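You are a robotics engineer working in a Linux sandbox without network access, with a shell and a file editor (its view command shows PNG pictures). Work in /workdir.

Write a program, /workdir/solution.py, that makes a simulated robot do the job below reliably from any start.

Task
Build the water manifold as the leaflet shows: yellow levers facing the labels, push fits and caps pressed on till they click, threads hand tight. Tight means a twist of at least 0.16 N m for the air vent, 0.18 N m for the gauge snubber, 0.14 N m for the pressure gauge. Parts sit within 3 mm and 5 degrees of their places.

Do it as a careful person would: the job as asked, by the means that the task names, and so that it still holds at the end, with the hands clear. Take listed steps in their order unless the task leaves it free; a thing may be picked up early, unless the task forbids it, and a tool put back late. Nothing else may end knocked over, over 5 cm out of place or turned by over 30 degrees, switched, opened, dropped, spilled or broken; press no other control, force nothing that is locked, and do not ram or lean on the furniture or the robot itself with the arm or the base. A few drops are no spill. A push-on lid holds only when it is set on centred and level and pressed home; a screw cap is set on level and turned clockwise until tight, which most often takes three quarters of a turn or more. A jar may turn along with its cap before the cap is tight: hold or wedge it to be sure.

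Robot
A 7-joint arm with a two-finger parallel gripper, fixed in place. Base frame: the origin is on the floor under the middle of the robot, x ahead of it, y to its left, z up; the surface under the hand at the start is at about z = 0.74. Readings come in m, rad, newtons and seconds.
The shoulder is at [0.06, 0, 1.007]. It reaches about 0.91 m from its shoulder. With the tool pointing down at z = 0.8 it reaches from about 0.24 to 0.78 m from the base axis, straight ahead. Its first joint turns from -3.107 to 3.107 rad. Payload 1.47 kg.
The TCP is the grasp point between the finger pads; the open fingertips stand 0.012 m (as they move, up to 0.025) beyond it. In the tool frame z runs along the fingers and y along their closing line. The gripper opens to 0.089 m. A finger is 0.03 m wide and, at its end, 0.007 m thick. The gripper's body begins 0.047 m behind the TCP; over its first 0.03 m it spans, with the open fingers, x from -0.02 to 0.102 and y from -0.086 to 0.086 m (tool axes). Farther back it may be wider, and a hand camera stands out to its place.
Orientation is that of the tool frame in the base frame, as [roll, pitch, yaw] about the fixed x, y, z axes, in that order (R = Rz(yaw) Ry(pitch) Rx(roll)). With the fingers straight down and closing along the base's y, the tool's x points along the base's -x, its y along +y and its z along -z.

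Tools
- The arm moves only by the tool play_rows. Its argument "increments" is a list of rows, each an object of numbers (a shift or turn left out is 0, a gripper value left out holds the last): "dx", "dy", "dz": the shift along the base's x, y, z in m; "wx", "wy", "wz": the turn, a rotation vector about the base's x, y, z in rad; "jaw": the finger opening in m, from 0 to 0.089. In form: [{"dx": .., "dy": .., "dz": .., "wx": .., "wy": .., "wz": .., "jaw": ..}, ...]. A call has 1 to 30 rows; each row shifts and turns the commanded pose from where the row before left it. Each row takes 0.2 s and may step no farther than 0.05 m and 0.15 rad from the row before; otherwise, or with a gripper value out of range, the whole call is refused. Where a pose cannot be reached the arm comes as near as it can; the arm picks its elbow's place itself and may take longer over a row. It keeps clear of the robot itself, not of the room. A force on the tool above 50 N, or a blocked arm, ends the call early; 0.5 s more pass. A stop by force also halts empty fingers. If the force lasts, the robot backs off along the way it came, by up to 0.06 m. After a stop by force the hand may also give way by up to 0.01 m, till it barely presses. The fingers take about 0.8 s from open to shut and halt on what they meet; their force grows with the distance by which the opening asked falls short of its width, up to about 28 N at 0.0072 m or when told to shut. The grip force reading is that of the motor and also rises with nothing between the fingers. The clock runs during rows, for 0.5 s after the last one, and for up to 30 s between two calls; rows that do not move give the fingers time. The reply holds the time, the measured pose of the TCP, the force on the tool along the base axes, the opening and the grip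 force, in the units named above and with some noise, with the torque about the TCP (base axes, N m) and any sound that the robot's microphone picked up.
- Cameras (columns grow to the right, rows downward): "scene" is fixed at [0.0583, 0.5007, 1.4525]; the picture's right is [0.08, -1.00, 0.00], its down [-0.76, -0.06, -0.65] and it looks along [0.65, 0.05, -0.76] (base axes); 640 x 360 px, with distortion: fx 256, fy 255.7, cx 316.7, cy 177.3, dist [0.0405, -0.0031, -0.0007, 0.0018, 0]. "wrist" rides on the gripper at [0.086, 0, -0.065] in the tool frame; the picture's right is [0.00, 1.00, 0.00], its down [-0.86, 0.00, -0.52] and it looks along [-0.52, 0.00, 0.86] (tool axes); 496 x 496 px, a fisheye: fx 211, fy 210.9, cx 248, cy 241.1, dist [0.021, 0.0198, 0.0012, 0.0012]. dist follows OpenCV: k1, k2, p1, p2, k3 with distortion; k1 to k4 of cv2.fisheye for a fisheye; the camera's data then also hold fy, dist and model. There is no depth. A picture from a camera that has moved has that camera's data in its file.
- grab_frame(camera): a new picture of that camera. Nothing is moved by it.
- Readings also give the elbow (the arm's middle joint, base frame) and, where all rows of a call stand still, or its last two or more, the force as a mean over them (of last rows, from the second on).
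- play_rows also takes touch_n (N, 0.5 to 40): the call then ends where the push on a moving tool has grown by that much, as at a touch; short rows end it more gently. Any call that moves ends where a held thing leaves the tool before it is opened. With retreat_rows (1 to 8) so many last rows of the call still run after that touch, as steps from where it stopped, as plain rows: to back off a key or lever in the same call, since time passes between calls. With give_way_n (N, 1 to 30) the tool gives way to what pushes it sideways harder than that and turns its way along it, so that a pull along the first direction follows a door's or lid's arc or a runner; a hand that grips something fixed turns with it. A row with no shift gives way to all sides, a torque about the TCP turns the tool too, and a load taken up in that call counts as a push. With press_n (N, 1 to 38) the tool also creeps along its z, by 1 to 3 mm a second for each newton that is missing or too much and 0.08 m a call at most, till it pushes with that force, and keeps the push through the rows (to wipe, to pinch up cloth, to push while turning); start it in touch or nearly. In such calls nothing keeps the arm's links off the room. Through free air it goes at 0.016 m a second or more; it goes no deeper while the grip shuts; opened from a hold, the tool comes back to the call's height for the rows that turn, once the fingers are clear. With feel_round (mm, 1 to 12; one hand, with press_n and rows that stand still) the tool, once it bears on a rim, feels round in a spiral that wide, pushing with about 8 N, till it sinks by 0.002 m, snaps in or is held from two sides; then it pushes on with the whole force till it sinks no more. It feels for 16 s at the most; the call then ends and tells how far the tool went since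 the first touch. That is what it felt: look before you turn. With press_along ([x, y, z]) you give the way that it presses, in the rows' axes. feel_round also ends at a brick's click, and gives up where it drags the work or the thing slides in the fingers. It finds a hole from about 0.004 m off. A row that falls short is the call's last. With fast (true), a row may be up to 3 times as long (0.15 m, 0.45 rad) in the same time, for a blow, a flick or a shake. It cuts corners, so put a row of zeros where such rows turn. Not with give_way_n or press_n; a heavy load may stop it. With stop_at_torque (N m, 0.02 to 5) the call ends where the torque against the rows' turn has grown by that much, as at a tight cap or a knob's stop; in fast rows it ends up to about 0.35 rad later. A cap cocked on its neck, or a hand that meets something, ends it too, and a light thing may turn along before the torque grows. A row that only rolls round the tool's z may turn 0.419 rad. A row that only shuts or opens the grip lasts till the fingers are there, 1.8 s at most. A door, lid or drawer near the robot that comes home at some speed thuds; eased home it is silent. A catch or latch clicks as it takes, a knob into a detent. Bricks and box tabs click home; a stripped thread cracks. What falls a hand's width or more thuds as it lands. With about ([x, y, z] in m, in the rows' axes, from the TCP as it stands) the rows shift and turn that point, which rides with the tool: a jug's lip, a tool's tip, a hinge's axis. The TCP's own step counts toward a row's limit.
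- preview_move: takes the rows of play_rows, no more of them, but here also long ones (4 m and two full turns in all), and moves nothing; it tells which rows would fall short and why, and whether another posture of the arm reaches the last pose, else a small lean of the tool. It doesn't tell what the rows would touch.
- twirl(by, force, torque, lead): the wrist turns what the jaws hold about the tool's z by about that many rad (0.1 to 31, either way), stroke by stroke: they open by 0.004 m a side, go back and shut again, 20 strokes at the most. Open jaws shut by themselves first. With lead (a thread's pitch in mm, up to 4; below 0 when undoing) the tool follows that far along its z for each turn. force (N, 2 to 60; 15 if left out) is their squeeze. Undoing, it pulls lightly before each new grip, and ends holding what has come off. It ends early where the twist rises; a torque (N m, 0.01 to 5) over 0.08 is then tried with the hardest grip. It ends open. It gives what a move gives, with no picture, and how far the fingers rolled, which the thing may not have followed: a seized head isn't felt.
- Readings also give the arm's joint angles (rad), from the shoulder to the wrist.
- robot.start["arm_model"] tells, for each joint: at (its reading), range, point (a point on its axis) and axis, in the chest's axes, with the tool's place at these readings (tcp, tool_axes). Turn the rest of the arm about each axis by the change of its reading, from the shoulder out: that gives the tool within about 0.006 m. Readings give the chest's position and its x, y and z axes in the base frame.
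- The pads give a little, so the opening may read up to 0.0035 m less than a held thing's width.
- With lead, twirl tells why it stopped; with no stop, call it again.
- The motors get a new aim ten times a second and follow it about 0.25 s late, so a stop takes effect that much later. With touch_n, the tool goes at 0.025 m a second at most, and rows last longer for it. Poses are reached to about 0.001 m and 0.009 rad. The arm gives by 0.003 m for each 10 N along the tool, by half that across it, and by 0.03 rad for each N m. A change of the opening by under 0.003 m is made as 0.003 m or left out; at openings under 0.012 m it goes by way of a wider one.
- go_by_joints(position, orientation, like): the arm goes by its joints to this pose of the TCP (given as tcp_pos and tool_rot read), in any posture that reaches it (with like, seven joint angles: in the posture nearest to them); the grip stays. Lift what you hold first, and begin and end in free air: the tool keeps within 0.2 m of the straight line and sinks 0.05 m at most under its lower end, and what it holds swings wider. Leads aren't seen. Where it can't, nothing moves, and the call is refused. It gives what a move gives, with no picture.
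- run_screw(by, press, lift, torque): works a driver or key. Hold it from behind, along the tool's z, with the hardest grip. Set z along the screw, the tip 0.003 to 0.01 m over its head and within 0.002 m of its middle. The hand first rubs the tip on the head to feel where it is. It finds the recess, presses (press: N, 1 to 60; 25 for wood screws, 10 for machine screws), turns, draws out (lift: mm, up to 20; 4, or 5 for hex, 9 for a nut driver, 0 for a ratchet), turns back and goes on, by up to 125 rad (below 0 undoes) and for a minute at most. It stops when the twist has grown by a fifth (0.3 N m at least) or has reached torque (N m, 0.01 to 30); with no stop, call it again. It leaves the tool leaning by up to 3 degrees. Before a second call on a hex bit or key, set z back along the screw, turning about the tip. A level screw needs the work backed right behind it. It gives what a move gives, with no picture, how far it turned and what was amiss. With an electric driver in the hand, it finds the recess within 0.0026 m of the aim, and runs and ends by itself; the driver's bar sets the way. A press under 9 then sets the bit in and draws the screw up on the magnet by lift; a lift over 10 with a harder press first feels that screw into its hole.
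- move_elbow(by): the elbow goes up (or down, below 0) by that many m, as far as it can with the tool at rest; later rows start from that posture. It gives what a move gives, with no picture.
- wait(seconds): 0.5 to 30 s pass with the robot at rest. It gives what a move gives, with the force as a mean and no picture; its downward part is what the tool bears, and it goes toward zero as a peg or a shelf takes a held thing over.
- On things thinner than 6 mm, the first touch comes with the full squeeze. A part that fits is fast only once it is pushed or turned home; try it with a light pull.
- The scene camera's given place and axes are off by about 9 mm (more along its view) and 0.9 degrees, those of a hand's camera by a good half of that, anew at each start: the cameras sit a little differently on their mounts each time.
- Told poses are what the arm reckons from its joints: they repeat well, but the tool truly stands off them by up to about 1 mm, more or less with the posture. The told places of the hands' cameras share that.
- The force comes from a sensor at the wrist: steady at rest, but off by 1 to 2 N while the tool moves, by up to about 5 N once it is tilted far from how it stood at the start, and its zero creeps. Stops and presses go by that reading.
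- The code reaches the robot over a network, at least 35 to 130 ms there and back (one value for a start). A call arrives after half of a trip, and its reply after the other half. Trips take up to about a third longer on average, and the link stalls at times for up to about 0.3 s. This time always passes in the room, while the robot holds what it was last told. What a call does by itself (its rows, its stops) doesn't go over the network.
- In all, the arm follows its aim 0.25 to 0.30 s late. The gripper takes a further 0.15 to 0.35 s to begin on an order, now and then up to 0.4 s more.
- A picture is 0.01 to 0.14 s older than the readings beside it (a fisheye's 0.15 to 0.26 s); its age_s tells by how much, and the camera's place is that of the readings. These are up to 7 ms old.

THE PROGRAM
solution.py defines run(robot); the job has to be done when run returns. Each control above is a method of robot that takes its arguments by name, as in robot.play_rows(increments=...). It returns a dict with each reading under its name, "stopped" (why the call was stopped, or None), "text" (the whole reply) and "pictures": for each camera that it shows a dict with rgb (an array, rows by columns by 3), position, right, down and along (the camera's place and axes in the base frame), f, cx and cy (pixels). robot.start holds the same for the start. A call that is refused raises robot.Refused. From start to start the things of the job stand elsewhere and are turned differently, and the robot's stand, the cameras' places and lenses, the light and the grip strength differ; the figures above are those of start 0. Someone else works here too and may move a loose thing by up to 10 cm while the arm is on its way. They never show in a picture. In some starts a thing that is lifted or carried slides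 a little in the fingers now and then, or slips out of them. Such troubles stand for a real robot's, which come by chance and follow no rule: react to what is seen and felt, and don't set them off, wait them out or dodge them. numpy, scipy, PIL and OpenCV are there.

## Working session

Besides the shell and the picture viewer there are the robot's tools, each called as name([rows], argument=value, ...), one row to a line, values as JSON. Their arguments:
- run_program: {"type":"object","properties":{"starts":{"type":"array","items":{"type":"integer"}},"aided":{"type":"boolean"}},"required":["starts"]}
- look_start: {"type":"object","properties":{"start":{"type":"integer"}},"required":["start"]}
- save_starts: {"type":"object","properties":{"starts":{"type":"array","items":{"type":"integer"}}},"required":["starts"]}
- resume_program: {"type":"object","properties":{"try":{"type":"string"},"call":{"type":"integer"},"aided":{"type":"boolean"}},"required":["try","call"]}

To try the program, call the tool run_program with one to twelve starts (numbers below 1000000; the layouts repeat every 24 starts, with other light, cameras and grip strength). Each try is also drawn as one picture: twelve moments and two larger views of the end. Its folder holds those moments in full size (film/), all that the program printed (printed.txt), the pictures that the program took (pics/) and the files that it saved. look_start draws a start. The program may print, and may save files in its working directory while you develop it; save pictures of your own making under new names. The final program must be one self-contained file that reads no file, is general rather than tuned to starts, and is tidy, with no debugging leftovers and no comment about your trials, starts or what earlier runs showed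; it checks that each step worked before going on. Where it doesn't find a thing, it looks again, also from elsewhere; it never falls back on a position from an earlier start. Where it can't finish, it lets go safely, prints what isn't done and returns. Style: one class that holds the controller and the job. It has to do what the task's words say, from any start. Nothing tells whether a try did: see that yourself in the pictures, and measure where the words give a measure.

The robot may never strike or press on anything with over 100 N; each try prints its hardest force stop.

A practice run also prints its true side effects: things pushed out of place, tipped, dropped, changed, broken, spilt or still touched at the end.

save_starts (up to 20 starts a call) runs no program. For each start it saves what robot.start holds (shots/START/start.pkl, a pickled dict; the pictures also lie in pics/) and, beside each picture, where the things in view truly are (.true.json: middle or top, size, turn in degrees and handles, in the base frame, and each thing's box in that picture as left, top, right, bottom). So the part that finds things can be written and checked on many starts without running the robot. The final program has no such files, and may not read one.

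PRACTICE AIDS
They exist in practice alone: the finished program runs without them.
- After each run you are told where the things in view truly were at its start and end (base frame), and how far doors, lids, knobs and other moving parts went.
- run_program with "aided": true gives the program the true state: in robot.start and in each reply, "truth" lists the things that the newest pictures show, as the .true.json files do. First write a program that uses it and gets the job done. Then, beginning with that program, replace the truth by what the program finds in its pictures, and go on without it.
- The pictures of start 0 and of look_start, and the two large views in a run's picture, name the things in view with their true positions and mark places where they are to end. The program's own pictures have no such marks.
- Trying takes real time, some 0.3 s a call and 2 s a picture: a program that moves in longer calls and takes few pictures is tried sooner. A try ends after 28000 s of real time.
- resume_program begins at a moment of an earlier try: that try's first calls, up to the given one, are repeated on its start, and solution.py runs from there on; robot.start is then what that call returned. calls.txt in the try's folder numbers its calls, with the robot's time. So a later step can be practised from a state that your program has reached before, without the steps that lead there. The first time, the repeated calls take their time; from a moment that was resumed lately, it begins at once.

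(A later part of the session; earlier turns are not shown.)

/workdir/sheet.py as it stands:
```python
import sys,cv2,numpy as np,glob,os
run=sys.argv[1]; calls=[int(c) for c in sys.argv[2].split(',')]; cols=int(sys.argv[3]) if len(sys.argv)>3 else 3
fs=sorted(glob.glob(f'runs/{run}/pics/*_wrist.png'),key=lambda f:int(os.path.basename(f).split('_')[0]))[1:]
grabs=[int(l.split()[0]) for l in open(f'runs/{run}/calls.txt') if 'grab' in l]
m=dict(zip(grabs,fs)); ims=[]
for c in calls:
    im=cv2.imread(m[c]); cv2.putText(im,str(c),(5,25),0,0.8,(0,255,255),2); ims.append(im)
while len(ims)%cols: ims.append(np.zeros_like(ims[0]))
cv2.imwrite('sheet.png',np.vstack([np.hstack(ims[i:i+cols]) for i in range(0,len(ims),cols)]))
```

View /workdir/sheet.png

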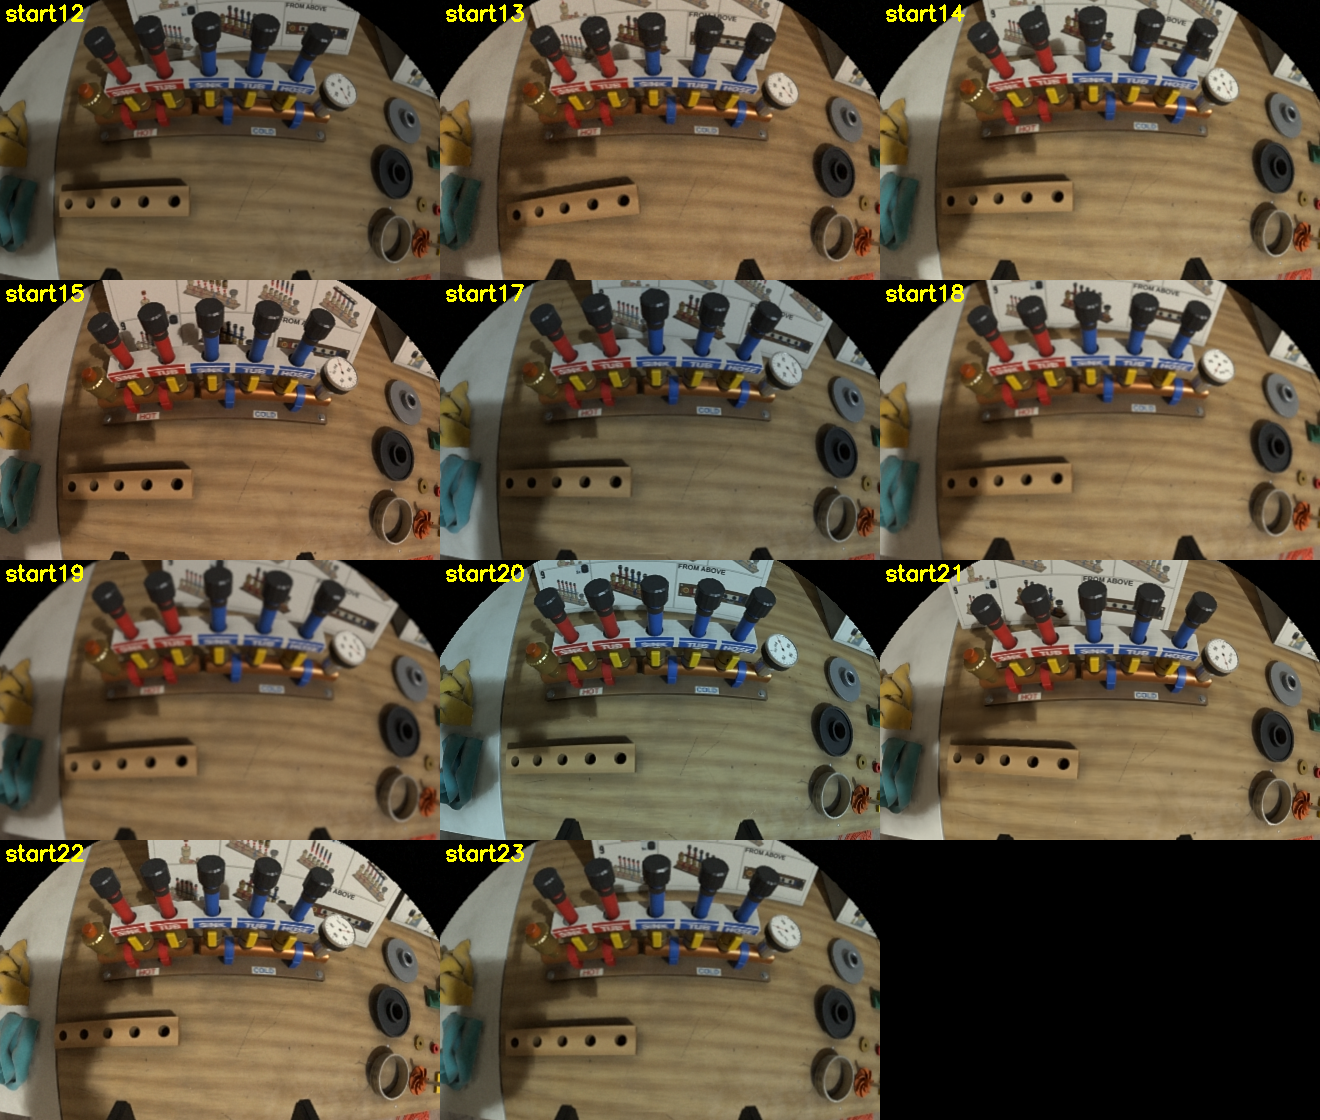

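View /workdir/runs/032_start19/film.png

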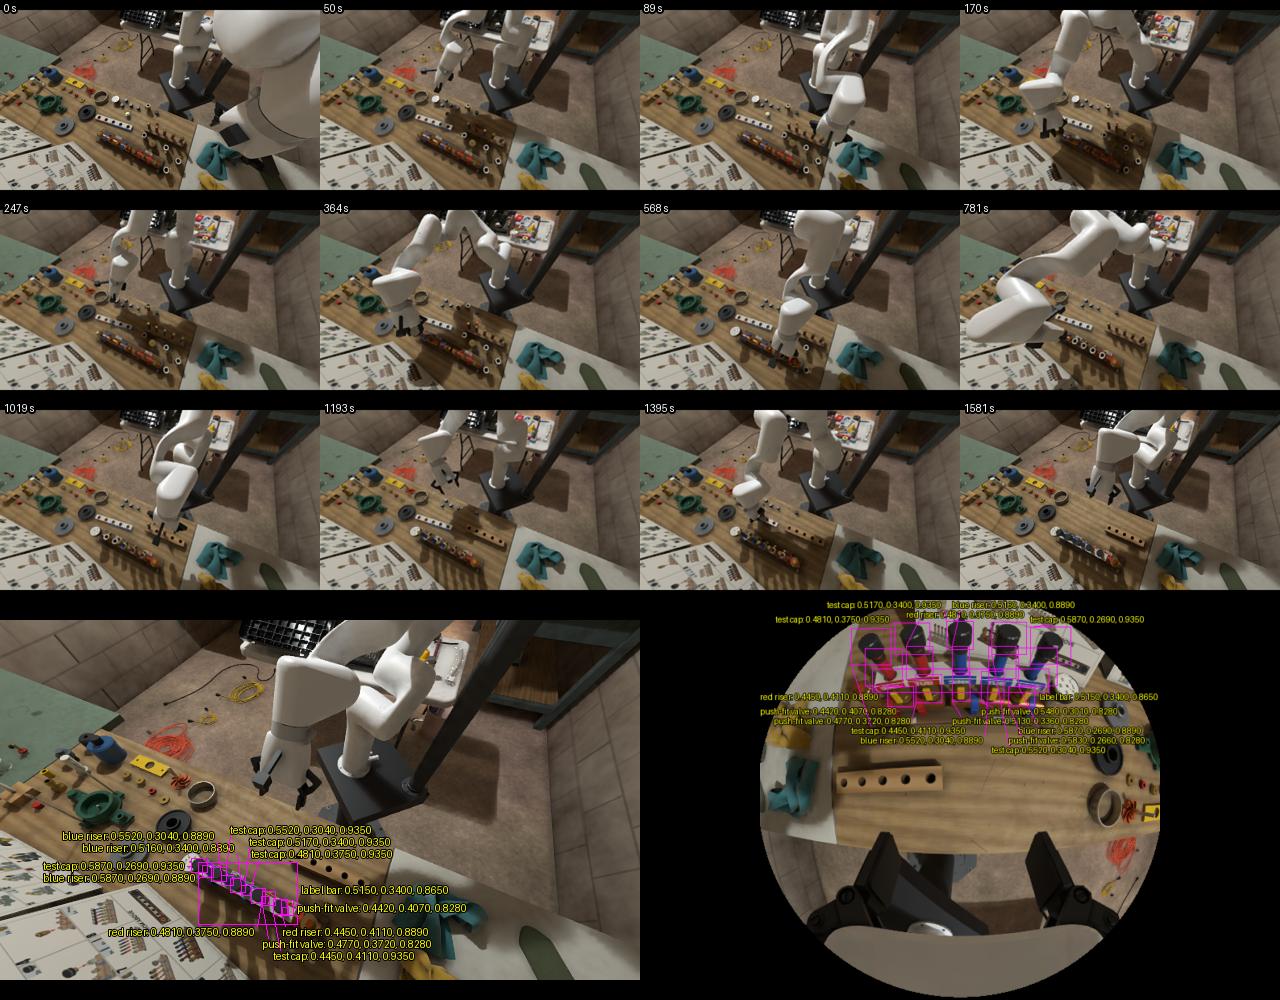

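```bash
cd /workdir; for r in 032_start19 031_start12; do echo $r; python3 - $r <<'E'
import sys
L=[l.split() for l in open(f'/workdir/runs/{sys.argv[1]}/calls.txt')]
s=''.join({'play_rows':'p','wait':'w','grab_frame':'G','go_by_joints':'J','move_elbow':'E'}.get(l[3],'?') for l in L)
for i in range(400,len(s),100): print(i+1,L[i][1],s[i:i+100])
E
done
```

```text
032_start19
401 810.4 wGpwGppppppppwGpwGpwGpwGpwGpwGppppppwppppppppppppppwGpwGpwGpwGpwGpwGpwGppppppwppppppppppwGpwGpwGpwGp
501 961.1 wGpwGpwGppppppppppwpppppppppppwGpwGpwGpwGpwGpwGpwGpppppppwppppppppppwGpwGpwGpwGpwGpwGpwGppppppwppppp
601 1108.7 ppppppwGpwGpwGpppppppwGpppwGpwGpwGpwGpwGpwGpwGpwGpwGpwGpJpwGpwGpwGpwGpwGpwGpwGpppppppwGpwGpwGpwGpwGp
701 1283.2 wGpwGpwGpwGpwGpwGpJpwGpwGpwGpwGpwGpwGpwGppppppwpppppppwGpppppwppppppppwGpwGpppppwpppppppppwGpwGppppp
801 1460.4 ppppwpppppppppwGpwGpppppwpppppppppwGpwGpppppwpppppppppwGpwGpppppwpppppppppwGpppppwG
031_start12
401 869.4 pppppwppppppppppppppppwGpwGppppppppwGpwGpwGpwGpwGpwGppppppJpwpppppppppppppppppppppppppwGpwGppppppppp
501 1021.0 pwGpwGpwGpwGpwGpwGppppppppwpppppppppppppwGpwGpwGpwGpwGpwGpwGppppppppwppppppppppppwGpJpwGpwGpwGpwGpwG
601 1170.9 pwGppppppppppwpppppppppppppppwGpwGpwGpwGpwGpwGpwGppppppwpppppppppppwGpJpwGpwGpppppppwppppppppppppwGp
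701 1311.8 wGpwGpppppppppwGpwGpwGpwGpwGpwGpwGpwGpwGpJpwGpwGpwGpwGpwGpwGpwGpwGpwGpppppwpppppppwGpppppwppppppppwG
801 1494.0 pwGpppppwppppppppppwGpwGpppppwppppppppppppppppppwGpwGpppppwppppppppppwGpwGppppppwppppppppppwGpwGpppp
901 1636.6 pwpppppppppwGpppppwG
```

```bash
cd /workdir; cat src/h_plan.py src/c_tool.py
```

```text
    # ---- Planning ----

    def seated(self, seat, rise=0.0):
        """A part as it stands when it is home, or some way above that."""
        return Record(name=seat.name, pos=self.on_bench([seat.along, 0, seat.home + rise]), rot=turn(self.yaw))

    def has_room(self, pos, rot, gap, posts):
        """Whether the empty hand reaches a pose and can come down to it between some posts."""
        return (self.postures(pos + [[0, 0, 0], [0, 0, 0.03]], np.array([rot, rot]))[1].all()
                and clearance((pos + hand_points(0.0, gap) @ rot.T)[None], posts)[0] > TIGHT * MM)

    def room(self, part, posts, grip, headings):
        """For each heading, the millimetres of room round the hand that holds a part; below zero if out of reach."""
        width, rots = grip.width, hand(headings, grip.lean)
        tcp = tcp_at(part, grip, rots)
        kind, reach = KINDS[part.name], np.linalg.norm(posts[:, :2] - part.pos[:2], axis=1) + posts[:, 2]
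        posts = posts[(reach > kind.width / 2 + MM) | (posts[:, 3] > part.pos[2] + kind.height + 0.03)]
        if part.name == "valve" and not grip.flat:
            posts = np.vstack([posts, posts_of(part)[-3:]])
        room = np.full(len(headings), -1.0)
        free = np.flatnonzero((abs(np.sin(headings - heading_of(part.rot))) < 0.01) | (not grip.flat))
        hands = hand_points(width, width + SLACK) @ rots[free].transpose(0, 2, 1)
        room[free] = clearance(tcp[free, None] + hands, posts)
        free = np.flatnonzero(room > 0)
        room[free[~self.in_reach(tcp[free], rots[free])]] = -1
        return room / MM

    def within_grasp(self, part, posts, room=TIGHT):
        return any(self.room(part, posts, grip, heading_of(part.rot) + HEADINGS).max() >= room
                   for grip in KINDS[part.name].grips)

    def plan(self, part, goal, posts, sweep=False):
        """The cheapest way to take a part to a goal, or None; with sweep there must be room to screw it on."""
        headings, goal_headings, best = heading_of(part.rot) + HEADINGS, heading_of(goal.rot) + HEADINGS, None
        askew, goal_askew = (abs(wrap(angles - self.polar(thing.pos)[1]))
                             for angles, thing in ((headings, part), (goal_headings, goal)))
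        for grip in KINDS[part.name].grips:
            if best and best.cost < grip.cost + 1:
                break
            if grip.flat and goal.pos[2] > self.origin[2] + 0.02:
                continue
            pick_cost = room_cost(self.room(part, posts, grip, headings)) + 0.5 * askew + grip.cost
            if np.isinf(pick_cost.min()):
                continue
            goal_room = self.room(goal, posts, grip, goal_headings)
            for strides, stride_cost in ((16, 0.0), (12, 1.0), (8, 3.0), (5, 6.0)) if sweep else ((0, 0.0),):
                goal_cost = room_cost(np.min([np.roll(goal_room, k) for k in range(strides + 1)], 0))
                costs = pick_cost[:, None] + goal_cost + np.roll(goal_askew, strides // 2) + stride_cost
                if part.name in ("valve", "label bar"):
                    costs[~np.eye(len(HEADINGS), dtype=bool)] = np.inf
                i, j = np.unravel_index(costs.argmin(), costs.shape)
                if costs[i, j] < (best.cost if best else np.inf):
                    best = make_way(part, grip, headings[i], cost=costs[i, j], stroke=strides * HEADINGS[1],
                                    pos=goal.pos, rot=turn(goal_headings[j] - headings[i]) @ part.rot)
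        return best

    def plan_fit(self, part, seat, posts):
        if seat.name != "label bar":
            return self.plan(part, self.seated(seat), posts, sweep=seat.twist > 0)
        goal, grip, ways = self.seated(seat), KINDS[seat.name].grips[0], []
        sides, rolls = np.array([0, np.pi]), np.arange(0, 11) * DEG
        for side, room in zip(sides, self.room(part, posts, grip, heading_of(part.rot) + sides)):
            rots = rotation(np.outer(rolls, goal.rot[:, 0])) @ hand(self.yaw + side, grip.lean)
            high, low = (rolls[self.postures(tcp_at(goal, grip, rots) + rise * UP, rots)[1]]
                         for rise in (seat.entry - seat.home + 0.012, 0.01))
            if room >= TIGHT and len(high) and len(low):
                high, low = (rotation(angles[0] * goal.rot[:, 0]) @ goal.rot for angles in (high, low))
                ways.append(make_way(part, grip, heading_of(part.rot) + side, pos=goal.pos, rot=high, low_rot=low,
                                     cost=np.arccos(high[2, 2]) / DEG + 20 / room))
        return min(ways, key=lambda way: way.cost, default=None)

    def free_spots(self, part):
        """Places on the bench with much room round them and in easy reach, the best first."""
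        grid = self.bench_grid(CELL)[::4, ::4][self.chart.inland[::4, ::4] > 0.035]
        posts = self.obstacles(part)
        length = np.linspace(-0.11, 0.11, 9) if part.name == "label bar" else [0.0]
        room, gap = (np.min([elbow_room(grid + along * turn(self.yaw)[:, 0], posts, allowance) for along in length], 0)
                     - KINDS[part.name].width / 2 for allowance in (0.4, 0.0))
        along, across, _ = ((grid - self.origin) @ turn(self.yaw)).T
        score = (np.minimum(room, 0.04) - 0.2 * np.maximum(abs(self.polar(grid)[0] - 0.52) - 0.08, 0)
                 - 0.3 * np.maximum(across + 0.13, 0) - 0.02 * np.linalg.norm(grid - part.pos, axis=1))
        score[(gap < 0.008) | (abs(along) + max(length) > 0.3)] = -1
        score[np.linalg.norm(grid - part.pos, axis=1) < 0.02] = -1
        spots = []
        while len(spots) < 8 and score.max() > -1:
            spots.append(grid[score.argmax()])
            score[np.linalg.norm(grid - spots[-1], axis=1) < 0.03] = -1
        return spots

    def plan_aside(self, part):
        """A way to move a part to a free spot from which it can be fitted later, or None."""
        posts, seat = self.obstacles(part), self.open_seats(part.name)[0]
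        if self.within_grasp(part, posts):
            for pos, yaw in itertools.product(self.free_spots(part), (0, 60, -60) if part.name == "valve" else (0,)):
                spot = Record(name=part.name, pos=pos, rot=turn(self.yaw + yaw * DEG))
                way = self.plan(part, spot, posts)
                if way and self.plan_fit(spot, seat, self.obstacles_at(seat, part)):
                    return way
        return None

    def plan_down(self):
        """A free spot on which to stand the part in the hand."""
        part, grip, posts = self.held.part, self.held.grip, self.obstacles()
        for pos, yaw in itertools.product(self.free_spots(part), np.array([0, 60, -60, 120, -120, 180]) * DEG):
            spot = Record(name=part.name, pos=pos, rot=turn(self.yaw + yaw))
            if self.room(spot, posts, grip, hand_heading(spot.rot @ self.held.twist.T)[None])[0] > TIGHT:
                return spot
        raise Trouble(f"there is no room to put the {part.name} down")

    def open_seats(self, name):
        return [seat for seat in self.seats[len(self.fitted):] if seat.name == name]

    def obstacles_at(self, seat, part):
        """The posts that will stand when it is a seat's turn, leaving out the part meant for it."""
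        coming = self.seats[len(self.fitted):self.seats.index(seat)]
        used = [other for other in self.loose if any(other.name == earlier.name for earlier in coming)]
        return np.vstack([self.obstacles(part, *used), *(posts_of(self.seated(earlier)) for earlier in coming)])

    def plan_clearing(self, part):
        """A way to move a neighbour aside so that the hand gets at a part, or None."""
        def frees(group):
            posts = self.obstacles(part, *group)
            return self.within_grasp(part, posts) if self.stands(part) else self.pinches(part, 90, posts)

        near = [other for other in self.loose if other is not part and not KINDS[other.name].foot and self.stands(other)
                and gap_between(posts_of(other), posts_of(part)) < 0.09]
        for count in (1, 2, 3) if frees(near) and not frees([]) else ():
            for group in filter(frees, itertools.combinations(near, count)):
                for other in group:
                    if way := self.plan_aside(other):
                        return way
        return None

    def moves(self, seat):
        """Yield what may be done next, or None where there is no way to do it; the most pressing first."""
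        standing = [part for part in self.loose if self.stands(part)]
        for part in self.loose:
            if not self.stands(part) and (part.name == seat.name or not KINDS[part.name].foot):
                yield self.plan_rescue(part) or self.plan_clearing(part)
        for part in standing:
            if not self.within_grasp(part, self.obstacles_at(self.open_seats(part.name)[-1], part), TIGHT + 1):
                if part.name == seat.name:
                    yield self.plan_fit(part, seat, self.obstacles(part))
                yield self.plan_aside(part)
        parts = [part for part in standing if part.name == seat.name]
        ways = [self.plan_fit(part, seat, self.obstacles(part)) for part in parts]
        yield min(filter(None, ways), key=lambda way: way.cost, default=None)
        yield from map(self.plan_aside, parts)
        yield from map(self.plan_clearing, parts)
        yield from (self.plan_rescue(part) for part in parts if part.name in SKINS)
        yield from (self.plan_push(part) for part in self.loose if part.name == seat.name)

    def next_move(self, step):
        """The way to fit a part on a step's seat, or else to move one first.

        The leaflet leaves the risers' order free: where one can't be got at, one of the other colour goes first.
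        """
        seats, name = self.seats, self.seats[step].name
        others = [k for k in range(step, len(seats)) if {name, seats[k].name} == {"red riser", "blue riser"}]
        for other in [step, *others[:1]]:
            seats[step], seats[other] = seats[other], seats[step]
            if way := next(filter(None, self.moves(seats[step])), None):
                self.dead_ends = 0
                return way
        self.failed, self.dead_ends = [], self.dead_ends + 1
        raise Trouble(f"there is no {name} within grasp")


def hand(heading, lean, roll=0.0):
    """The tool's rotation: the camera's side faces the heading, the fingers lean that way and roll to the left."""
    tilt = rotation([roll, 0, 0]) @ rotation([0, -lean, 0])
    return rotation(np.multiply.outer(heading, UP)) @ tilt @ np.diag([1.0, -1.0, -1.0])


def hand_heading(rot):
    return np.arctan2(rot[..., 0, 1], -rot[..., 1, 1])


def fingertip(gap):
    """How far the fingers reach beyond the TCP."""
    return MM * np.interp(gap / MM, [0, 25, 40, 60, 89], [24.5, 25.4, 24.3, 21.2, 12.3])


@functools.cache
def hand_points(narrow, wide):
    """Points on the hand's underside and flanks, in the tool frame, as the fingers move between two gaps."""
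    inner, outer, tip = narrow / 2 / MM, wide / 2 / MM, fingertip(narrow) / MM
    links = 50 + 0.8 * outer
    knuckle = outer + 22
    boxes = [(-15, 15, inner, outer + 7, tip - 18, tip, 5), (-15, 15, inner, outer + 13, -15, tip - 18, 6),
             (-15, 15, outer + 13, knuckle, -25, -15, 8), (-12, 12, knuckle, (knuckle + links) / 2, -45, -34, 9),
             (-10, 10, 50, links, -75, -45, 10), (-20, 28, 0, 50, -80, -46, 12), (-31, 35, 0, 50, -130, -80, 16),
             (-53, -31, 0, 16, -115, -80, 12), (35, 68, 0, 7, -115, -85, 12), (68, 108, 0, 18, -95, -55, 12),
             (-42, 42, 0, 42, -260, -130, 21)]
    points = []
    for *limits, step in boxes:
        x, y, z = np.meshgrid(*(np.linspace(low, high, int(np.ceil((high - low) / step)) + 1)
                                for low, high in zip(limits[::2], limits[1::2])))
        shell = (z == z.max()) | (x == x.min()) | (x == x.max())
        points += [np.c_[x[shell], side * y[shell], z[shell]] for side in (-1, 1)]
    return MM * np.vstack(points)


@functools.cache
def part_points(name, lever=True):
    """Points round a part's edges, in its own frame."""
    if name == "label bar":
        return np.array([(x, y, 0) for x in np.linspace(*BAR[:, 0], 21) for y in BAR[:, 1]])
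    points = [circle(radius, height, count=16)[0] for radius, low, high in KINDS[name].drums
              for height in np.linspace(low, high, 2 + int((high - low) / 0.02))]
    return np.vstack(points + [list(itertools.product(*LEVER.T))] * (lever and name == "valve"))


def clearance(points, posts, enough=0.02):
    """For each set of points, how near it gets to the posts on coming straight down."""
    room = np.full(len(points), enough)
    if not len(points):
        return room
    posts = posts[((posts[:, :2] + posts[:, 2:3] + enough > points[..., :2].min((0, 1)))
                   & (posts[:, :2] - posts[:, 2:3] - enough < points[..., :2].max((0, 1)))).all(1)]
    x, y, z = np.float32(np.moveaxis(points[:, np.argsort(points[..., 2].min(0))], -1, 0))
    for (post_x, post_y, radius, top), n in zip(np.float32(posts), np.searchsorted(z.min(0), posts[:, 3] + enough)):
        aside = np.sqrt((x[:, :n] - post_x) ** 2 + (y[:, :n] - post_y) ** 2) - radius
        room = np.minimum(room, np.maximum(aside, z[:, :n] - top).min(1, initial=enough))
    return room


def room_cost(room):
    """What it costs to work with so many millimetres of room."""
    return np.where(room < TIGHT, np.inf, 20 / np.clip(room, TIGHT, 10) - 2)


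def lift_needed(points, posts, margin=0.018):
    """How far some points have to rise to pass over the posts."""
    near = np.linalg.norm(points[:, None, :2] - posts[:, :2], axis=2) < posts[:, 2] + margin
    return (posts[:, 3] + margin - points[:, 2:])[near].max(initial=-1.0)


def tcp_at(part, grip, rot):
    """Where the TCP is when the hand, turned to rot, has a grip on a part."""
    tip = fingertip(grip.width)
    back = (tip - 12 * MM) * np.sin(grip.lean) + grip.ahead
    height = grip.height + tip * np.cos(grip.lean) + 14.5 * MM * np.sin(grip.lean)
    return part.pos + part.rot @ grip.centre + rot @ (np.array([-back, 0, height]) @ hand(0.0, grip.lean))


def make_way(part, grip, heading, **goal):
    """A way to move a part: the tool's pose that takes it, and the pose that the part is to get."""
    tool = hand(heading, grip.lean)
    return Record(part=part, grip=grip, tcp=tcp_at(part, grip, tool), tool=tool, **goal)
```

```bash
cd /workdir; sed -n '606,632p;674,690p;736,752p' runs/032_start19/calls.txt | awk '{printf "%s:%s:%s ", $1,$2,substr($4,1,2)} END {print ""}'; python3 sheet.py 032_start19 611,614,623,679,688,740 3
```

```text
606:1116.3:pl 607:1117.5:wa 608:1117.6:gr 609:1119.7:pl 610:1120.8:wa 611:1120.8:gr 612:1126.4:pl 613:1127.5:wa 614:1127.5:gr 615:1129.5:pl 616:1131.3:pl 617:1132.1:pl 618:1132.8:pl 619:1134.3:pl 620:1138.1:pl 621:1143.5:pl 622:1144.5:wa 623:1144.7:gr 624:1148.7:pl 625:1149.5:pl 626:1150.3:pl 627:1151.4:wa 628:1151.4:gr 629:1155.2:pl 630:1156.3:wa 631:1156.3:gr 632:1160.1:pl 674:1234.8:wa 675:1234.9:gr 676:1241.1:pl 677:1242.2:wa 678:1242.2:gr 679:1244.2:pl 680:1246.0:pl 681:1246.8:pl 682:1247.6:pl 683:1248.8:pl 684:1252.6:pl 685:1257.8:pl 686:1258.9:wa 687:1258.9:gr 688:1262.9:pl 689:1264.0:wa 690:1264.0:gr 736:1347.0:wa 737:1347.1:gr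 738:1356.4:pl 739:1357.5:wa 740:1357.5:gr 741:1359.7:pl 742:1360.5:pl 743:1363.4:pl 744:1365.1:pl 745:1366.5:pl 746:1374.9:pl 747:1376.0:wa 748:1376.8:pl 749:1379.9:pl 750:1381.1:pl 751:1381.9:pl 752:1383.1:pl Traceback (most recent call last):
  File "/workdir/sheet.py", line 7, in <module>
    im=cv2.imread(m[c]); cv2.putText(im,str(c),(5,25),0,0.8,(0,255,255),2); ims.append(im)
                  ~^^^
KeyError: 679
```

View /workdir/sheet.png

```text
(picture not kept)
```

```bash
cd /workdir; python3 sheet.py 032_start19 614,623,678,687,740,756 3
```

```text
(no output)
```

View /workdir/sheet.png

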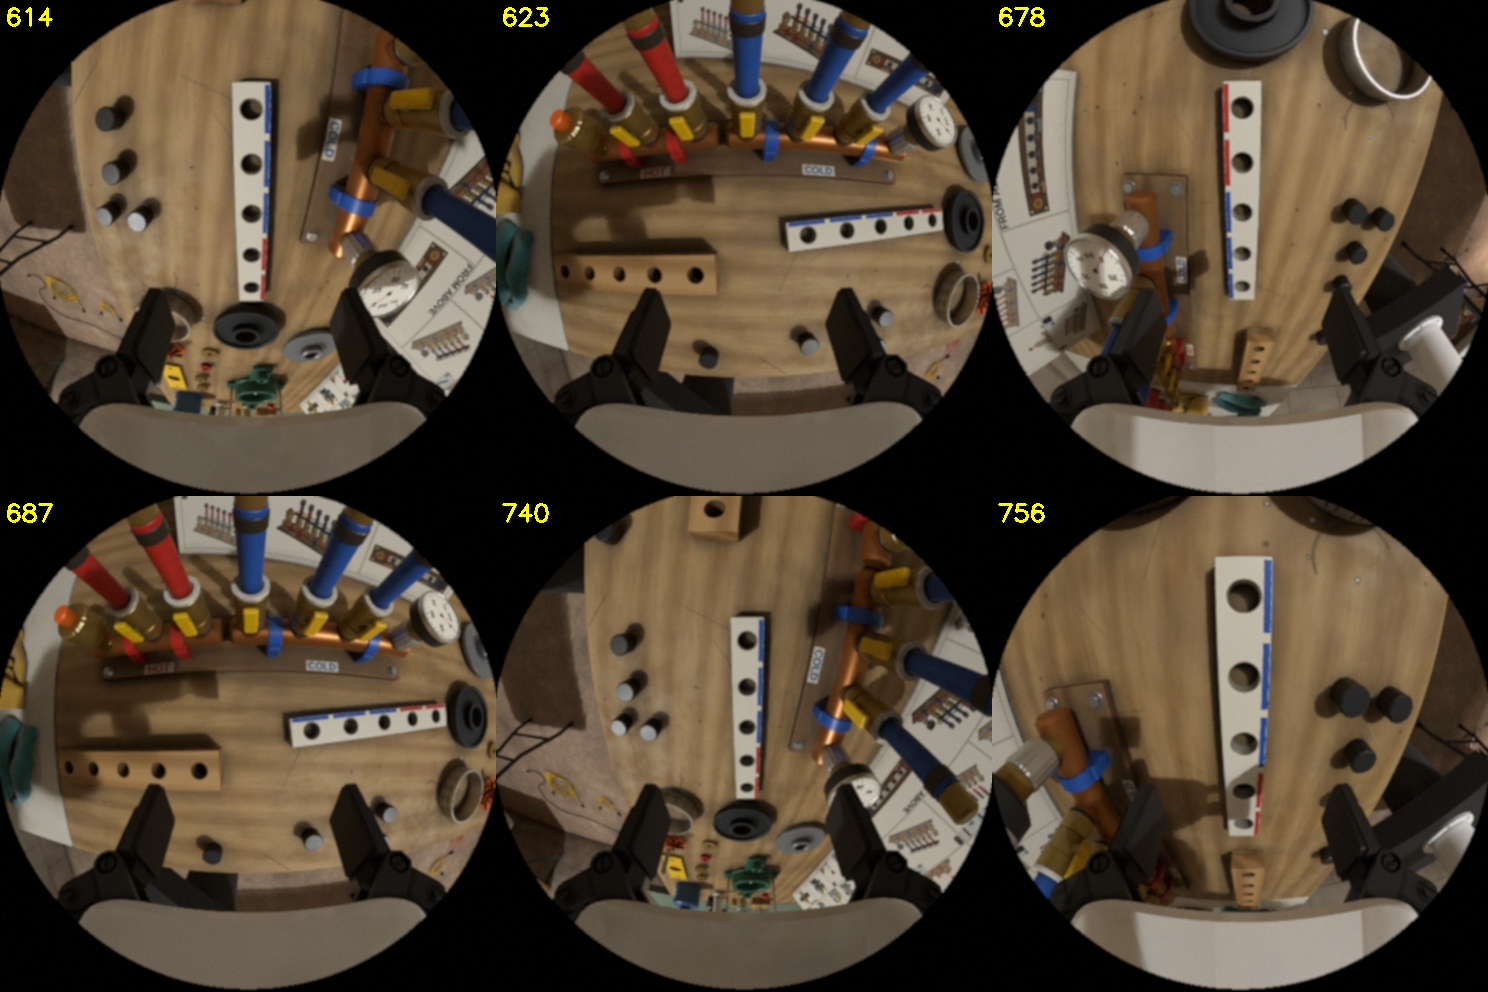

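```bash
cd /workdir; cat devslip.py | head -60; for r in runs/02[2-9]* runs/030*; do s=$(grep -c "between the fingers" $r/printed.txt 2>/dev/null); d=$(grep -c -i "devslip\|DROP" $r/solution.py 2>/dev/null); e=$(grep -E "^Stopped|is built" $r/printed.txt 2>/dev/null | cut -c1-60); echo "$(basename $r) d=$d slips=$s $e"; done | grep -v "slips=0 The manifold" | cut -c1-110
```

```text
# practice only: lets go of some parts on the way, to exercise the recovery
_ODDS = {'gauge snubber': .45, 'pressure gauge': .45, 'air vent': .45, 'vent cap': .5, 'valve': .2, 'red riser': .35, 'blue riser': .3, 'label bar': .5, 'test cap': .25}
_bring = Fitter.bring; _DONE = set(); _RNG = []
def _drop(s, pos, rot, height):
    if not _RNG: _RNG.append(np.random.default_rng(int(abs(s.robot.start['tcp_pos'][1]) * 1e5 + s.robot.start['pictures']['wrist']['rgb'].sum())))
    rng, step = _RNG[0], len(s.fitted)
    if step not in _DONE and pos[2] > s.origin[2] + .05:
        _DONE.add(step)
        if rng.random() < _ODDS[s.held.part.name]:
            poses = s.route(*s.tool_for(pos + height * UP, rot), 0.0); m = 1 + rng.integers(max(1, int(.8 * len(poses))))
            name, width = s.held.part.name, s.held.grip.width
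            s.play(poses[:m]); _L(s, 'DROP', m, len(poses), _P(s, s.in_hand())); s.held = None
            s.play([(p + .003 * UP, r) for p, r in poses[m:m + 3]], width + .012); s.play([0.0])
            raise Trouble('dropped the ' + name)
    return _bring(s, pos, rot, height)
Fitter.bring = _drop
022_start48 d=0 slips=0 Stopped: the label bar couldn't be fitted. Not done: label b
022_start55 d=0 slips=0 Stopped: the label bar couldn't be fitted. Not done: label b
022_start56 d=0 slips=0 Stopped: the label bar couldn't be fitted. Not done: label b
022_start57 d=0 slips=0 Stopped: the label bar couldn't be fitted. Not done: label b
022_start58 d=0 slips=0 Stopped: the label bar couldn't be fitted. Not done: label b
022_start59 d=0 slips=0 Stopped: the label bar couldn't be fitted. Not done: label b
023_start73 d=1 slips=0 
023_start74 d=1 slips=0 
023_start75 d=1 slips=0 
023_start76 d=1 slips=0 
023_start77 d=1 slips=0 
023_start78 d=1 slips=0 
024_start100 d=0 slips=1 Stopped: the vent cap couldn't be fitted. Not done: vent cap
024_start97 d=0 slips=0 Stopped: the air vent couldn't be fitted. Not done: air vent
024_start98 d=0 slips=1 Stopped: the valve couldn't be fitted. Not done: valve, red 
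024_start99 d=0 slips=1 Stopped: the gauge snubber couldn't be fitted. Not done: gau
025_start121 d=6 slips=1 Stopped: the blue riser couldn't be fitted. Not done: blue r
025_start122 d=6 slips=2 Stopped: the label bar couldn't be fitted. Not done: label b
025_start123 d=6 slips=0 
025_start124 d=6 slips=0 Stopped: the test cap couldn't be fitted. Not done: test cap
025_start125 d=6 slips=0 Stopped: the test cap couldn't be fitted. Not done: test cap
026_start120 d=2 slips=0 
026_start122 d=2 slips=0 
027_start146 d=2 slips=1 The manifold is built.
027_start150 d=2 slips=1 The manifold is built.
027_start152 d=2 slips=3 The manifold is built.
028_start121 d=2 slips=0 
029_start169 d=6 slips=0 Stopped: the vent cap couldn't be fitted. Not done: vent cap
029_start170 d=6 slips=0 
029_start171 d=6 slips=0 Stopped: the label bar couldn't be fitted. Not done: label b
029_start172 d=6 slips=0 Stopped: the label bar couldn't be fitted. Not done: label b
029_start173 d=6 slips=1 Stopped: the test cap couldn't be fitted. Not done: test cap
029_start174 d=6 slips=0 
029_start175 d=6 slips=0 
029_start176 d=6 slips=1 Stopped: the red riser couldn't be fitted. Not done: red ris
029_start177 d=6 slips=0 
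029_start178 d=6 slips=0 
029_start179 d=6 slips=0 Stopped: the blue riser couldn't be fitted. Not done: blue r
030_start192 d=6 slips=3 Stopped: the blue riser couldn't be fitted. Not done: blue r
030_start198 d=6 slips=0 Stopped: the red riser couldn't be fitted. Not done: red ris
```

run_program(starts=[240,241,242,243,244,245], aided=false)

```text
start 240: the program ran to its end; ended at 1366 s after 753 calls; force stops 0; side effects: none; picture: runs/033_start240/film.png
truly, at the start (base frame, m): label bar middle [0.657, 0.283, 0.747], turned -45.0 degrees; push-fit valve middle [0.297, 0.456, 0.77], turned -46.0 degrees; red riser middle [0.374, 0.474, 0.799], turned -42.0 degrees; test cap middle [0.459, 0.269, 0.75], turned 43.0 degrees; push-fit valve middle [0.327, 0.422, 0.77], turned -53.0 degrees; red riser middle [0.445, 0.41, 0.799], turned -42.0 degrees; test cap middle [0.488, 0.21, 0.75], turned 125.0 degrees; push-fit valve middle [0.377, 0.354, 0.77], turned 97.0 degrees; blue riser middle [0.338, 0.507, 0.799], turned -42.0 degrees; test cap middle [0.545, 0.122, 0.75], turned -48.0 degrees; push-fit valve middle [0.254, 0.413, 0.77], turned 166.0 degrees; blue riser middle [0.48, 0.378, 0.799], turned -42.0 degrees; test cap middle [0.518, 0.256, 0.75], turned 143.0 degrees; push-fit valve middle [0.379, 0.569, 0.77], turned -97.0 degrees; blue riser middle [0.409, 0.442, 0.799], turned -42.0 degrees; test cap middle [0.598, 0.249, 0.75], turned -119.0 degrees
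truly, at the end (base frame, m): label bar middle [0.621, 0.447, 0.865], turned -46.0 degrees; push-fit valve middle [0.619, 0.442, 0.828], turned -45.0 degrees; red riser middle [0.552, 0.517, 0.889], turned -117.0 degrees; test cap middle [0.622, 0.446, 0.935], turned 66.0 degrees; push-fit valve middle [0.584, 0.478, 0.828], turned -45.0 degrees; red riser middle [0.587, 0.482, 0.889], turned 39.0 degrees; test cap middle [0.658, 0.41, 0.935], turned 162.0 degrees; push-fit valve middle [0.548, 0.513, 0.828], turned -44.0 degrees; blue riser middle [0.658, 0.41, 0.889], turned -43.0 degrees; test cap middle [0.552, 0.517, 0.935], turned -19.0 degrees; push-fit valve middle [0.69, 0.372, 0.828], turned -45.0 degrees; blue riser middle [0.693, 0.375, 0.889], turned -28.0 degrees; test cap middle [0.693, 0.375, 0.935], turned -180.0 degrees; push-fit valve middle [0.654, 0.407, 0.828], turned -44.0 degrees; blue riser middle [0.622, 0.446, 0.889], turned -36.0 degrees; test cap middle [0.587, 0.482, 0.935], turned -82.0 degrees
The manifold is built.

start 241: the program ran to its end; ended at 2100 s after 1135 calls; force stops 0; side effects: none; picture: runs/033_start241/film.png
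truly, at the start (base frame, m): label bar middle [0.535, 0.194, 0.747], turned -45.0 degrees; push-fit valve middle [0.13, 0.375, 0.77], turned -73.0 degrees; red riser middle [0.218, 0.423, 0.799], turned -44.0 degrees; test cap middle [0.458, 0.161, 0.75], turned 89.0 degrees; push-fit valve middle [0.395, 0.347, 0.77], turned -168.0 degrees; red riser middle [0.287, 0.357, 0.799], turned -44.0 degrees; test cap middle [0.379, 0.115, 0.75], turned -103.0 degrees; push-fit valve middle [0.39, 0.254, 0.77], turned 171.0 degrees; blue riser middle [0.183, 0.457, 0.799], turned -44.0 degrees; test cap middle [0.694, 0.244, 0.75], turned -175.0 degrees; push-fit valve middle [0.294, 0.26, 0.77], turned 3.0 degrees; blue riser middle [0.322, 0.323, 0.799], turned -44.0 degrees; test cap middle [0.357, 0.169, 0.75], turned -135.0 degrees; push-fit valve middle [0.291, 0.536, 0.77], turned 53.0 degrees; blue riser middle [0.252, 0.39, 0.799], turned -44.0 degrees; test cap middle [0.498, 0.126, 0.75], turned 84.0 degrees
truly, at the end (base frame, m): label bar middle [0.48, 0.374, 0.865], turned -45.0 degrees; push-fit valve middle [0.442, 0.407, 0.828], turned -47.0 degrees; red riser middle [0.41, 0.446, 0.889], turned -112.0 degrees; test cap middle [0.41, 0.446, 0.935], turned 119.0 degrees; push-fit valve middle [0.548, 0.301, 0.828], turned -45.0 degrees; red riser middle [0.445, 0.41, 0.889], turned -103.0 degrees; test cap middle [0.517, 0.339, 0.935], turned -80.0 degrees; push-fit valve middle [0.478, 0.372, 0.828], turned -43.0 degrees; blue riser middle [0.481, 0.375, 0.889], turned -61.0 degrees; test cap middle [0.553, 0.305, 0.935], turned -14.0 degrees; push-fit valve middle [0.407, 0.442, 0.828], turned -46.0 degrees; blue riser middle [0.516, 0.339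, 0.889], turned -36.0 degrees; test cap middle [0.482, 0.375, 0.935], turned -90.0 degrees; push-fit valve middle [0.513, 0.336, 0.828], turned -44.0 degrees; blue riser middle [0.552, 0.305, 0.889], turned -44.0 degrees; test cap middle [0.445, 0.41, 0.935], turned 133.0 degrees
Trouble with the air vent: the air vent isn't between the fingers.
Trouble with the label bar: the label bar isn't between the fingers.
Trouble with the test cap: the test cap isn't between the fingers.
The manifold is built.

start 242: the program ran to its end; ended at 1606 s after 899 calls; force stops 0; side effects: none; picture: runs/033_start242/film.png
truly, at the start (base frame, m): label bar middle [0.515, 0.515, 0.747], turned 0.0 degrees; push-fit valve middle [0.348, 0.389, 0.77], turned -171.0 degrees; red riser middle [0.186, 0.474, 0.799], turned 1.0 degrees; test cap middle [0.432, 0.332, 0.75], turned 180.0 degrees; push-fit valve middle [0.181, 0.763, 0.77], turned -122.0 degrees; red riser middle [0.282, 0.476, 0.799], turned 1.0 degrees; test cap middle [0.207, 0.541, 0.75], turned 101.0 degrees; push-fit valve middle [0.262, 0.385, 0.77], turned -166.0 degrees; blue riser middle [0.138, 0.472, 0.799], turned 1.0 degrees; test cap middle [0.468, 0.398, 0.75], turned 98.0 degrees; push-fit valve middle [0.079, 0.4, 0.77], turned -49.0 degrees; blue riser middle [0.33, 0.477, 0.799], turned 1.0 degrees; test cap middle [0.646, 0.378, 0.75], turned -42.0 degrees; push-fit valve middle [0.34, 0.54, 0.77], turned 39.0 degrees; blue riser middle [0.234, 0.475, 0.799], turned 1.0 degrees; test cap middle [0.512, 0.337, 0.75], turned 65.0 degrees
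truly, at the end (base frame, m): label bar middle [0.375, 0.604, 0.865], turned 0.0 degrees; push-fit valve middle [0.325, 0.6, 0.828], turned 1.0 degrees; red riser middle [0.325, 0.605, 0.889], turned 84.0 degrees; test cap middle [0.426, 0.605, 0.935], turned 158.0 degrees; push-fit valve middle [0.475, 0.6, 0.828], turned 0.0 degrees; red riser middle [0.275, 0.605, 0.889], turned 46.0 degrees; test cap middle [0.476, 0.605, 0.935], turned 19.0 degrees; push-fit valve middle [0.375, 0.6, 0.828], turned 1.0 degrees; blue riser middle [0.425, 0.605, 0.889], turned -58.0 degrees; test cap middle [0.275, 0.605, 0.935], turned 120.0 degrees; push-fit valve middle [0.275, 0.6, 0.828], turned 1.0 degrees; blue riser middle [0.375, 0.605, 0.889], turned -35.0 degrees; test cap middle [0.375, 0.605, 0.935], turned -35.0 degrees; push-fit valve middle [0.425, 0.6, 0.828], turned 0.0 degrees; blue riser middle [0.475, 0.605, 0.889], turned -43.0 degrees; test cap middle [0.325, 0.605, 0.935], turned 57.0 degrees
Trouble with the pressure gauge: the pressure gauge isn't where it was.
The manifold is built.

start 243: the program ran to its end; ended at 2730 s after 1339 calls; force stops 0; side effects: none; picture: runs/033_start243/film.png
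truly, at the start (base frame, m): label bar middle [0.524, 0.229, 0.747], turned -41.0 degrees; push-fit valve middle [0.371, 0.401, 0.77], turned -6.0 degrees; red riser middle [0.249, 0.403, 0.799], turned -42.0 degrees; test cap middle [0.197, 0.369, 0.75], turned 133.0 degrees; push-fit valve middle [0.295, 0.543, 0.77], turned -146.0 degrees; red riser middle [0.32, 0.339, 0.799], turned -42.0 degrees; test cap middle [0.196, 0.297, 0.75], turned -22.0 degrees; push-fit valve middle [0.325, 0.205, 0.77], turned 11.0 degrees; blue riser middle [0.213, 0.435, 0.799], turned -42.0 degrees; test cap middle [0.363, 0.089, 0.75], turned -71.0 degrees; push-fit valve middle [0.367, 0.153, 0.77], turned 54.0 degrees; blue riser middle [0.356, 0.307, 0.799], turned -42.0 degrees; test cap middle [0.41, 0.059, 0.75], turned 131.0 degrees; push-fit valve middle [0.383, 0.234, 0.77], turned -17.0 degrees; blue riser middle [0.284, 0.371, 0.799], turned -42.0 degrees; test cap middle [0.498, 0.142, 0.75], turned 62.0 degrees
truly, at the end (base frame, m): label bar middle [0.48, 0.374, 0.865], turned -45.0 degrees; push-fit valve middle [0.548, 0.301, 0.828], turned -45.0 degrees; red riser middle [0.41, 0.446, 0.889], turned -109.0 degrees; test cap middle [0.551, 0.304, 0.935], turned 79.0 degrees; push-fit valve middle [0.513, 0.336, 0.828], turned -45.0 degrees; red riser middle [0.445, 0.41, 0.889], turned -102.0 degrees; test cap middle [0.48, 0.375, 0.935], turned -51.0 degrees; push-fit valve middle [0.477, 0.372, 0.828], turned -45.0 degrees; blue riser middle [0.551, 0.304, 0.889], turned -41.0 degrees; test cap middle [0.516, 0.339, 0.935], turned -64.0 degrees; push-fit valve middle [0.442, 0.407, 0.828], turned -45.0 degrees; blue riser middle [0.48, 0.375, 0.889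], turned -27.0 degrees; test cap middle [0.41, 0.446, 0.935], turned 176.0 degrees; push-fit valve middle [0.407, 0.442, 0.828], turned -44.0 degrees; blue riser middle [0.516, 0.339, 0.889], turned -42.0 degrees; test cap middle [0.445, 0.41, 0.935], turned 106.0 degrees
Trouble with the valve: the valve isn't between the fingers.
Trouble with the valve: the valve isn't between the fingers.
Trouble with the test cap: the hand met something on its way to the test cap.
The manifold is built.

start 244: the program ran to its end; ended at 1733 s after 961 calls; force stops 0; side effects: none; picture: runs/033_start244/film.png
truly, at the start (base frame, m): label bar middle [0.554, 0.369, 0.747], turned 131.0 degrees; push-fit valve middle [0.205, 0.546, 0.77], turned 165.0 degrees; red riser middle [0.273, 0.589, 0.799], turned -45.0 degrees; test cap middle [0.337, 0.396, 0.75], turned 67.0 degrees; push-fit valve middle [0.454, 0.719, 0.77], turned -151.0 degrees; red riser middle [0.341, 0.521, 0.799], turned -45.0 degrees; test cap middle [0.449, 0.479, 0.75], turned -47.0 degrees; push-fit valve middle [0.176, 0.493, 0.77], turned 38.0 degrees; blue riser middle [0.239, 0.623, 0.799], turned -45.0 degrees; test cap middle [0.409, 0.541, 0.75], turned 121.0 degrees; push-fit valve middle [0.287, 0.448, 0.77], turned 58.0 degrees; blue riser middle [0.375, 0.487, 0.799], turned -45.0 degrees; test cap middle [0.495, 0.347, 0.75], turned -27.0 degrees; push-fit valve middle [0.32, 0.686, 0.77], turned -65.0 degrees; blue riser middle [0.307, 0.555, 0.799], turned -45.0 degrees; test cap middle [0.494, 0.28, 0.75], turned -40.0 degrees
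truly, at the end (base frame, m): label bar middle [0.516, 0.552, 0.865], turned -44.0 degrees; push-fit valve middle [0.584, 0.478, 0.828], turned -43.0 degrees; red riser middle [0.445, 0.623, 0.889], turned -104.0 degrees; test cap middle [0.481, 0.588, 0.935], turned 74.0 degrees; push-fit valve middle [0.513, 0.548, 0.828], turned -45.0 degrees; red riser middle [0.481, 0.587, 0.889], turned -104.0 degrees; test cap middle [0.551, 0.517, 0.935], turned -62.0 degrees; push-fit valve middle [0.477, 0.584, 0.828], turned -45.0 degrees; blue riser middle [0.516, 0.552, 0.889], turned -59.0 degrees; test cap middle [0.588, 0.482, 0.935], turned 62.0 degrees; push-fit valve middle [0.548, 0.513, 0.828], turned -44.0 degrees; blue riser middle [0.587, 0.481, 0.889], turned -44.0 degrees; test cap middle [0.446, 0.623, 0.935], turned -5.0 degrees; push-fit valve middle [0.442, 0.619, 0.828], turned -44.0 degrees; blue riser middle [0.551, 0.517, 0.889], turned -51.0 degrees; test cap middle [0.516, 0.552, 0.935], turned -17.0 degrees
Trouble with the gauge snubber: the valve isn't between the fingers.
Trouble with the air vent: the air vent isn't between the fingers.
The manifold is built.

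start 245: the program ran to its end; ended at 1314 s after 753 calls; force stops 0; side effects: none; picture: runs/033_start245/film.png
truly, at the start (base frame, m): label bar middle [0.546, 0.276, 0.747], turned -43.0 degrees; push-fit valve middle [0.407, 0.278, 0.77], turned -5.0 degrees; red riser middle [0.247, 0.477, 0.799], turned -44.0 degrees; test cap middle [0.341, 0.466, 0.75], turned -40.0 degrees; push-fit valve middle [0.31, 0.507, 0.77], turned -140.0 degrees; red riser middle [0.316, 0.411, 0.799], turned -44.0 degrees; test cap middle [0.23, 0.333, 0.75], turned -139.0 degrees; push-fit valve middle [0.436, 0.656, 0.77], turned -172.0 degrees; blue riser middle [0.212, 0.51, 0.799], turned -44.0 degrees; test cap middle [0.4, 0.144, 0.75], turned 164.0 degrees; push-fit valve middle [0.197, 0.374, 0.77], turned 20.0 degrees; blue riser middle [0.351, 0.378, 0.799], turned -44.0 degrees; test cap middle [0.352, 0.24, 0.75], turned 162.0 degrees; push-fit valve middle [0.436, 0.572, 0.77], turned -47.0 degrees; blue riser middle [0.282, 0.444, 0.799], turned -44.0 degrees; test cap middle [0.561, 0.147, 0.75], turned 165.0 degrees
truly, at the end (base frame, m): label bar middle [0.48, 0.445, 0.865], turned -45.0 degrees; push-fit valve middle [0.442, 0.477, 0.828], turned -43.0 degrees; red riser middle [0.41, 0.516, 0.889], turned -111.0 degrees; test cap middle [0.552, 0.375, 0.935], turned -55.0 degrees; push-fit valve middle [0.513, 0.407, 0.828], turned -45.0 degrees; red riser middle [0.445, 0.481, 0.889], turned -104.0 degrees; test cap middle [0.481, 0.446, 0.935], turned -139.0 degrees; push-fit valve middle [0.548, 0.372, 0.828], turned -45.0 degrees; blue riser middle [0.516, 0.41, 0.889], turned -59.0 degrees; test cap middle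 [0.41, 0.516, 0.935], turned -166.0 degrees; push-fit valve middle [0.407, 0.513, 0.828], turned -46.0 degrees; blue riser middle [0.481, 0.446, 0.889], turned -36.0 degrees; test cap middle [0.445, 0.481, 0.935], turned -172.0 degrees; push-fit valve middle [0.477, 0.442, 0.828], turned -45.0 degrees; blue riser middle [0.552, 0.375, 0.889], turned -44.0 degrees; test cap middle [0.516, 0.41, 0.935], turned -158.0 degrees
The manifold is built.
```

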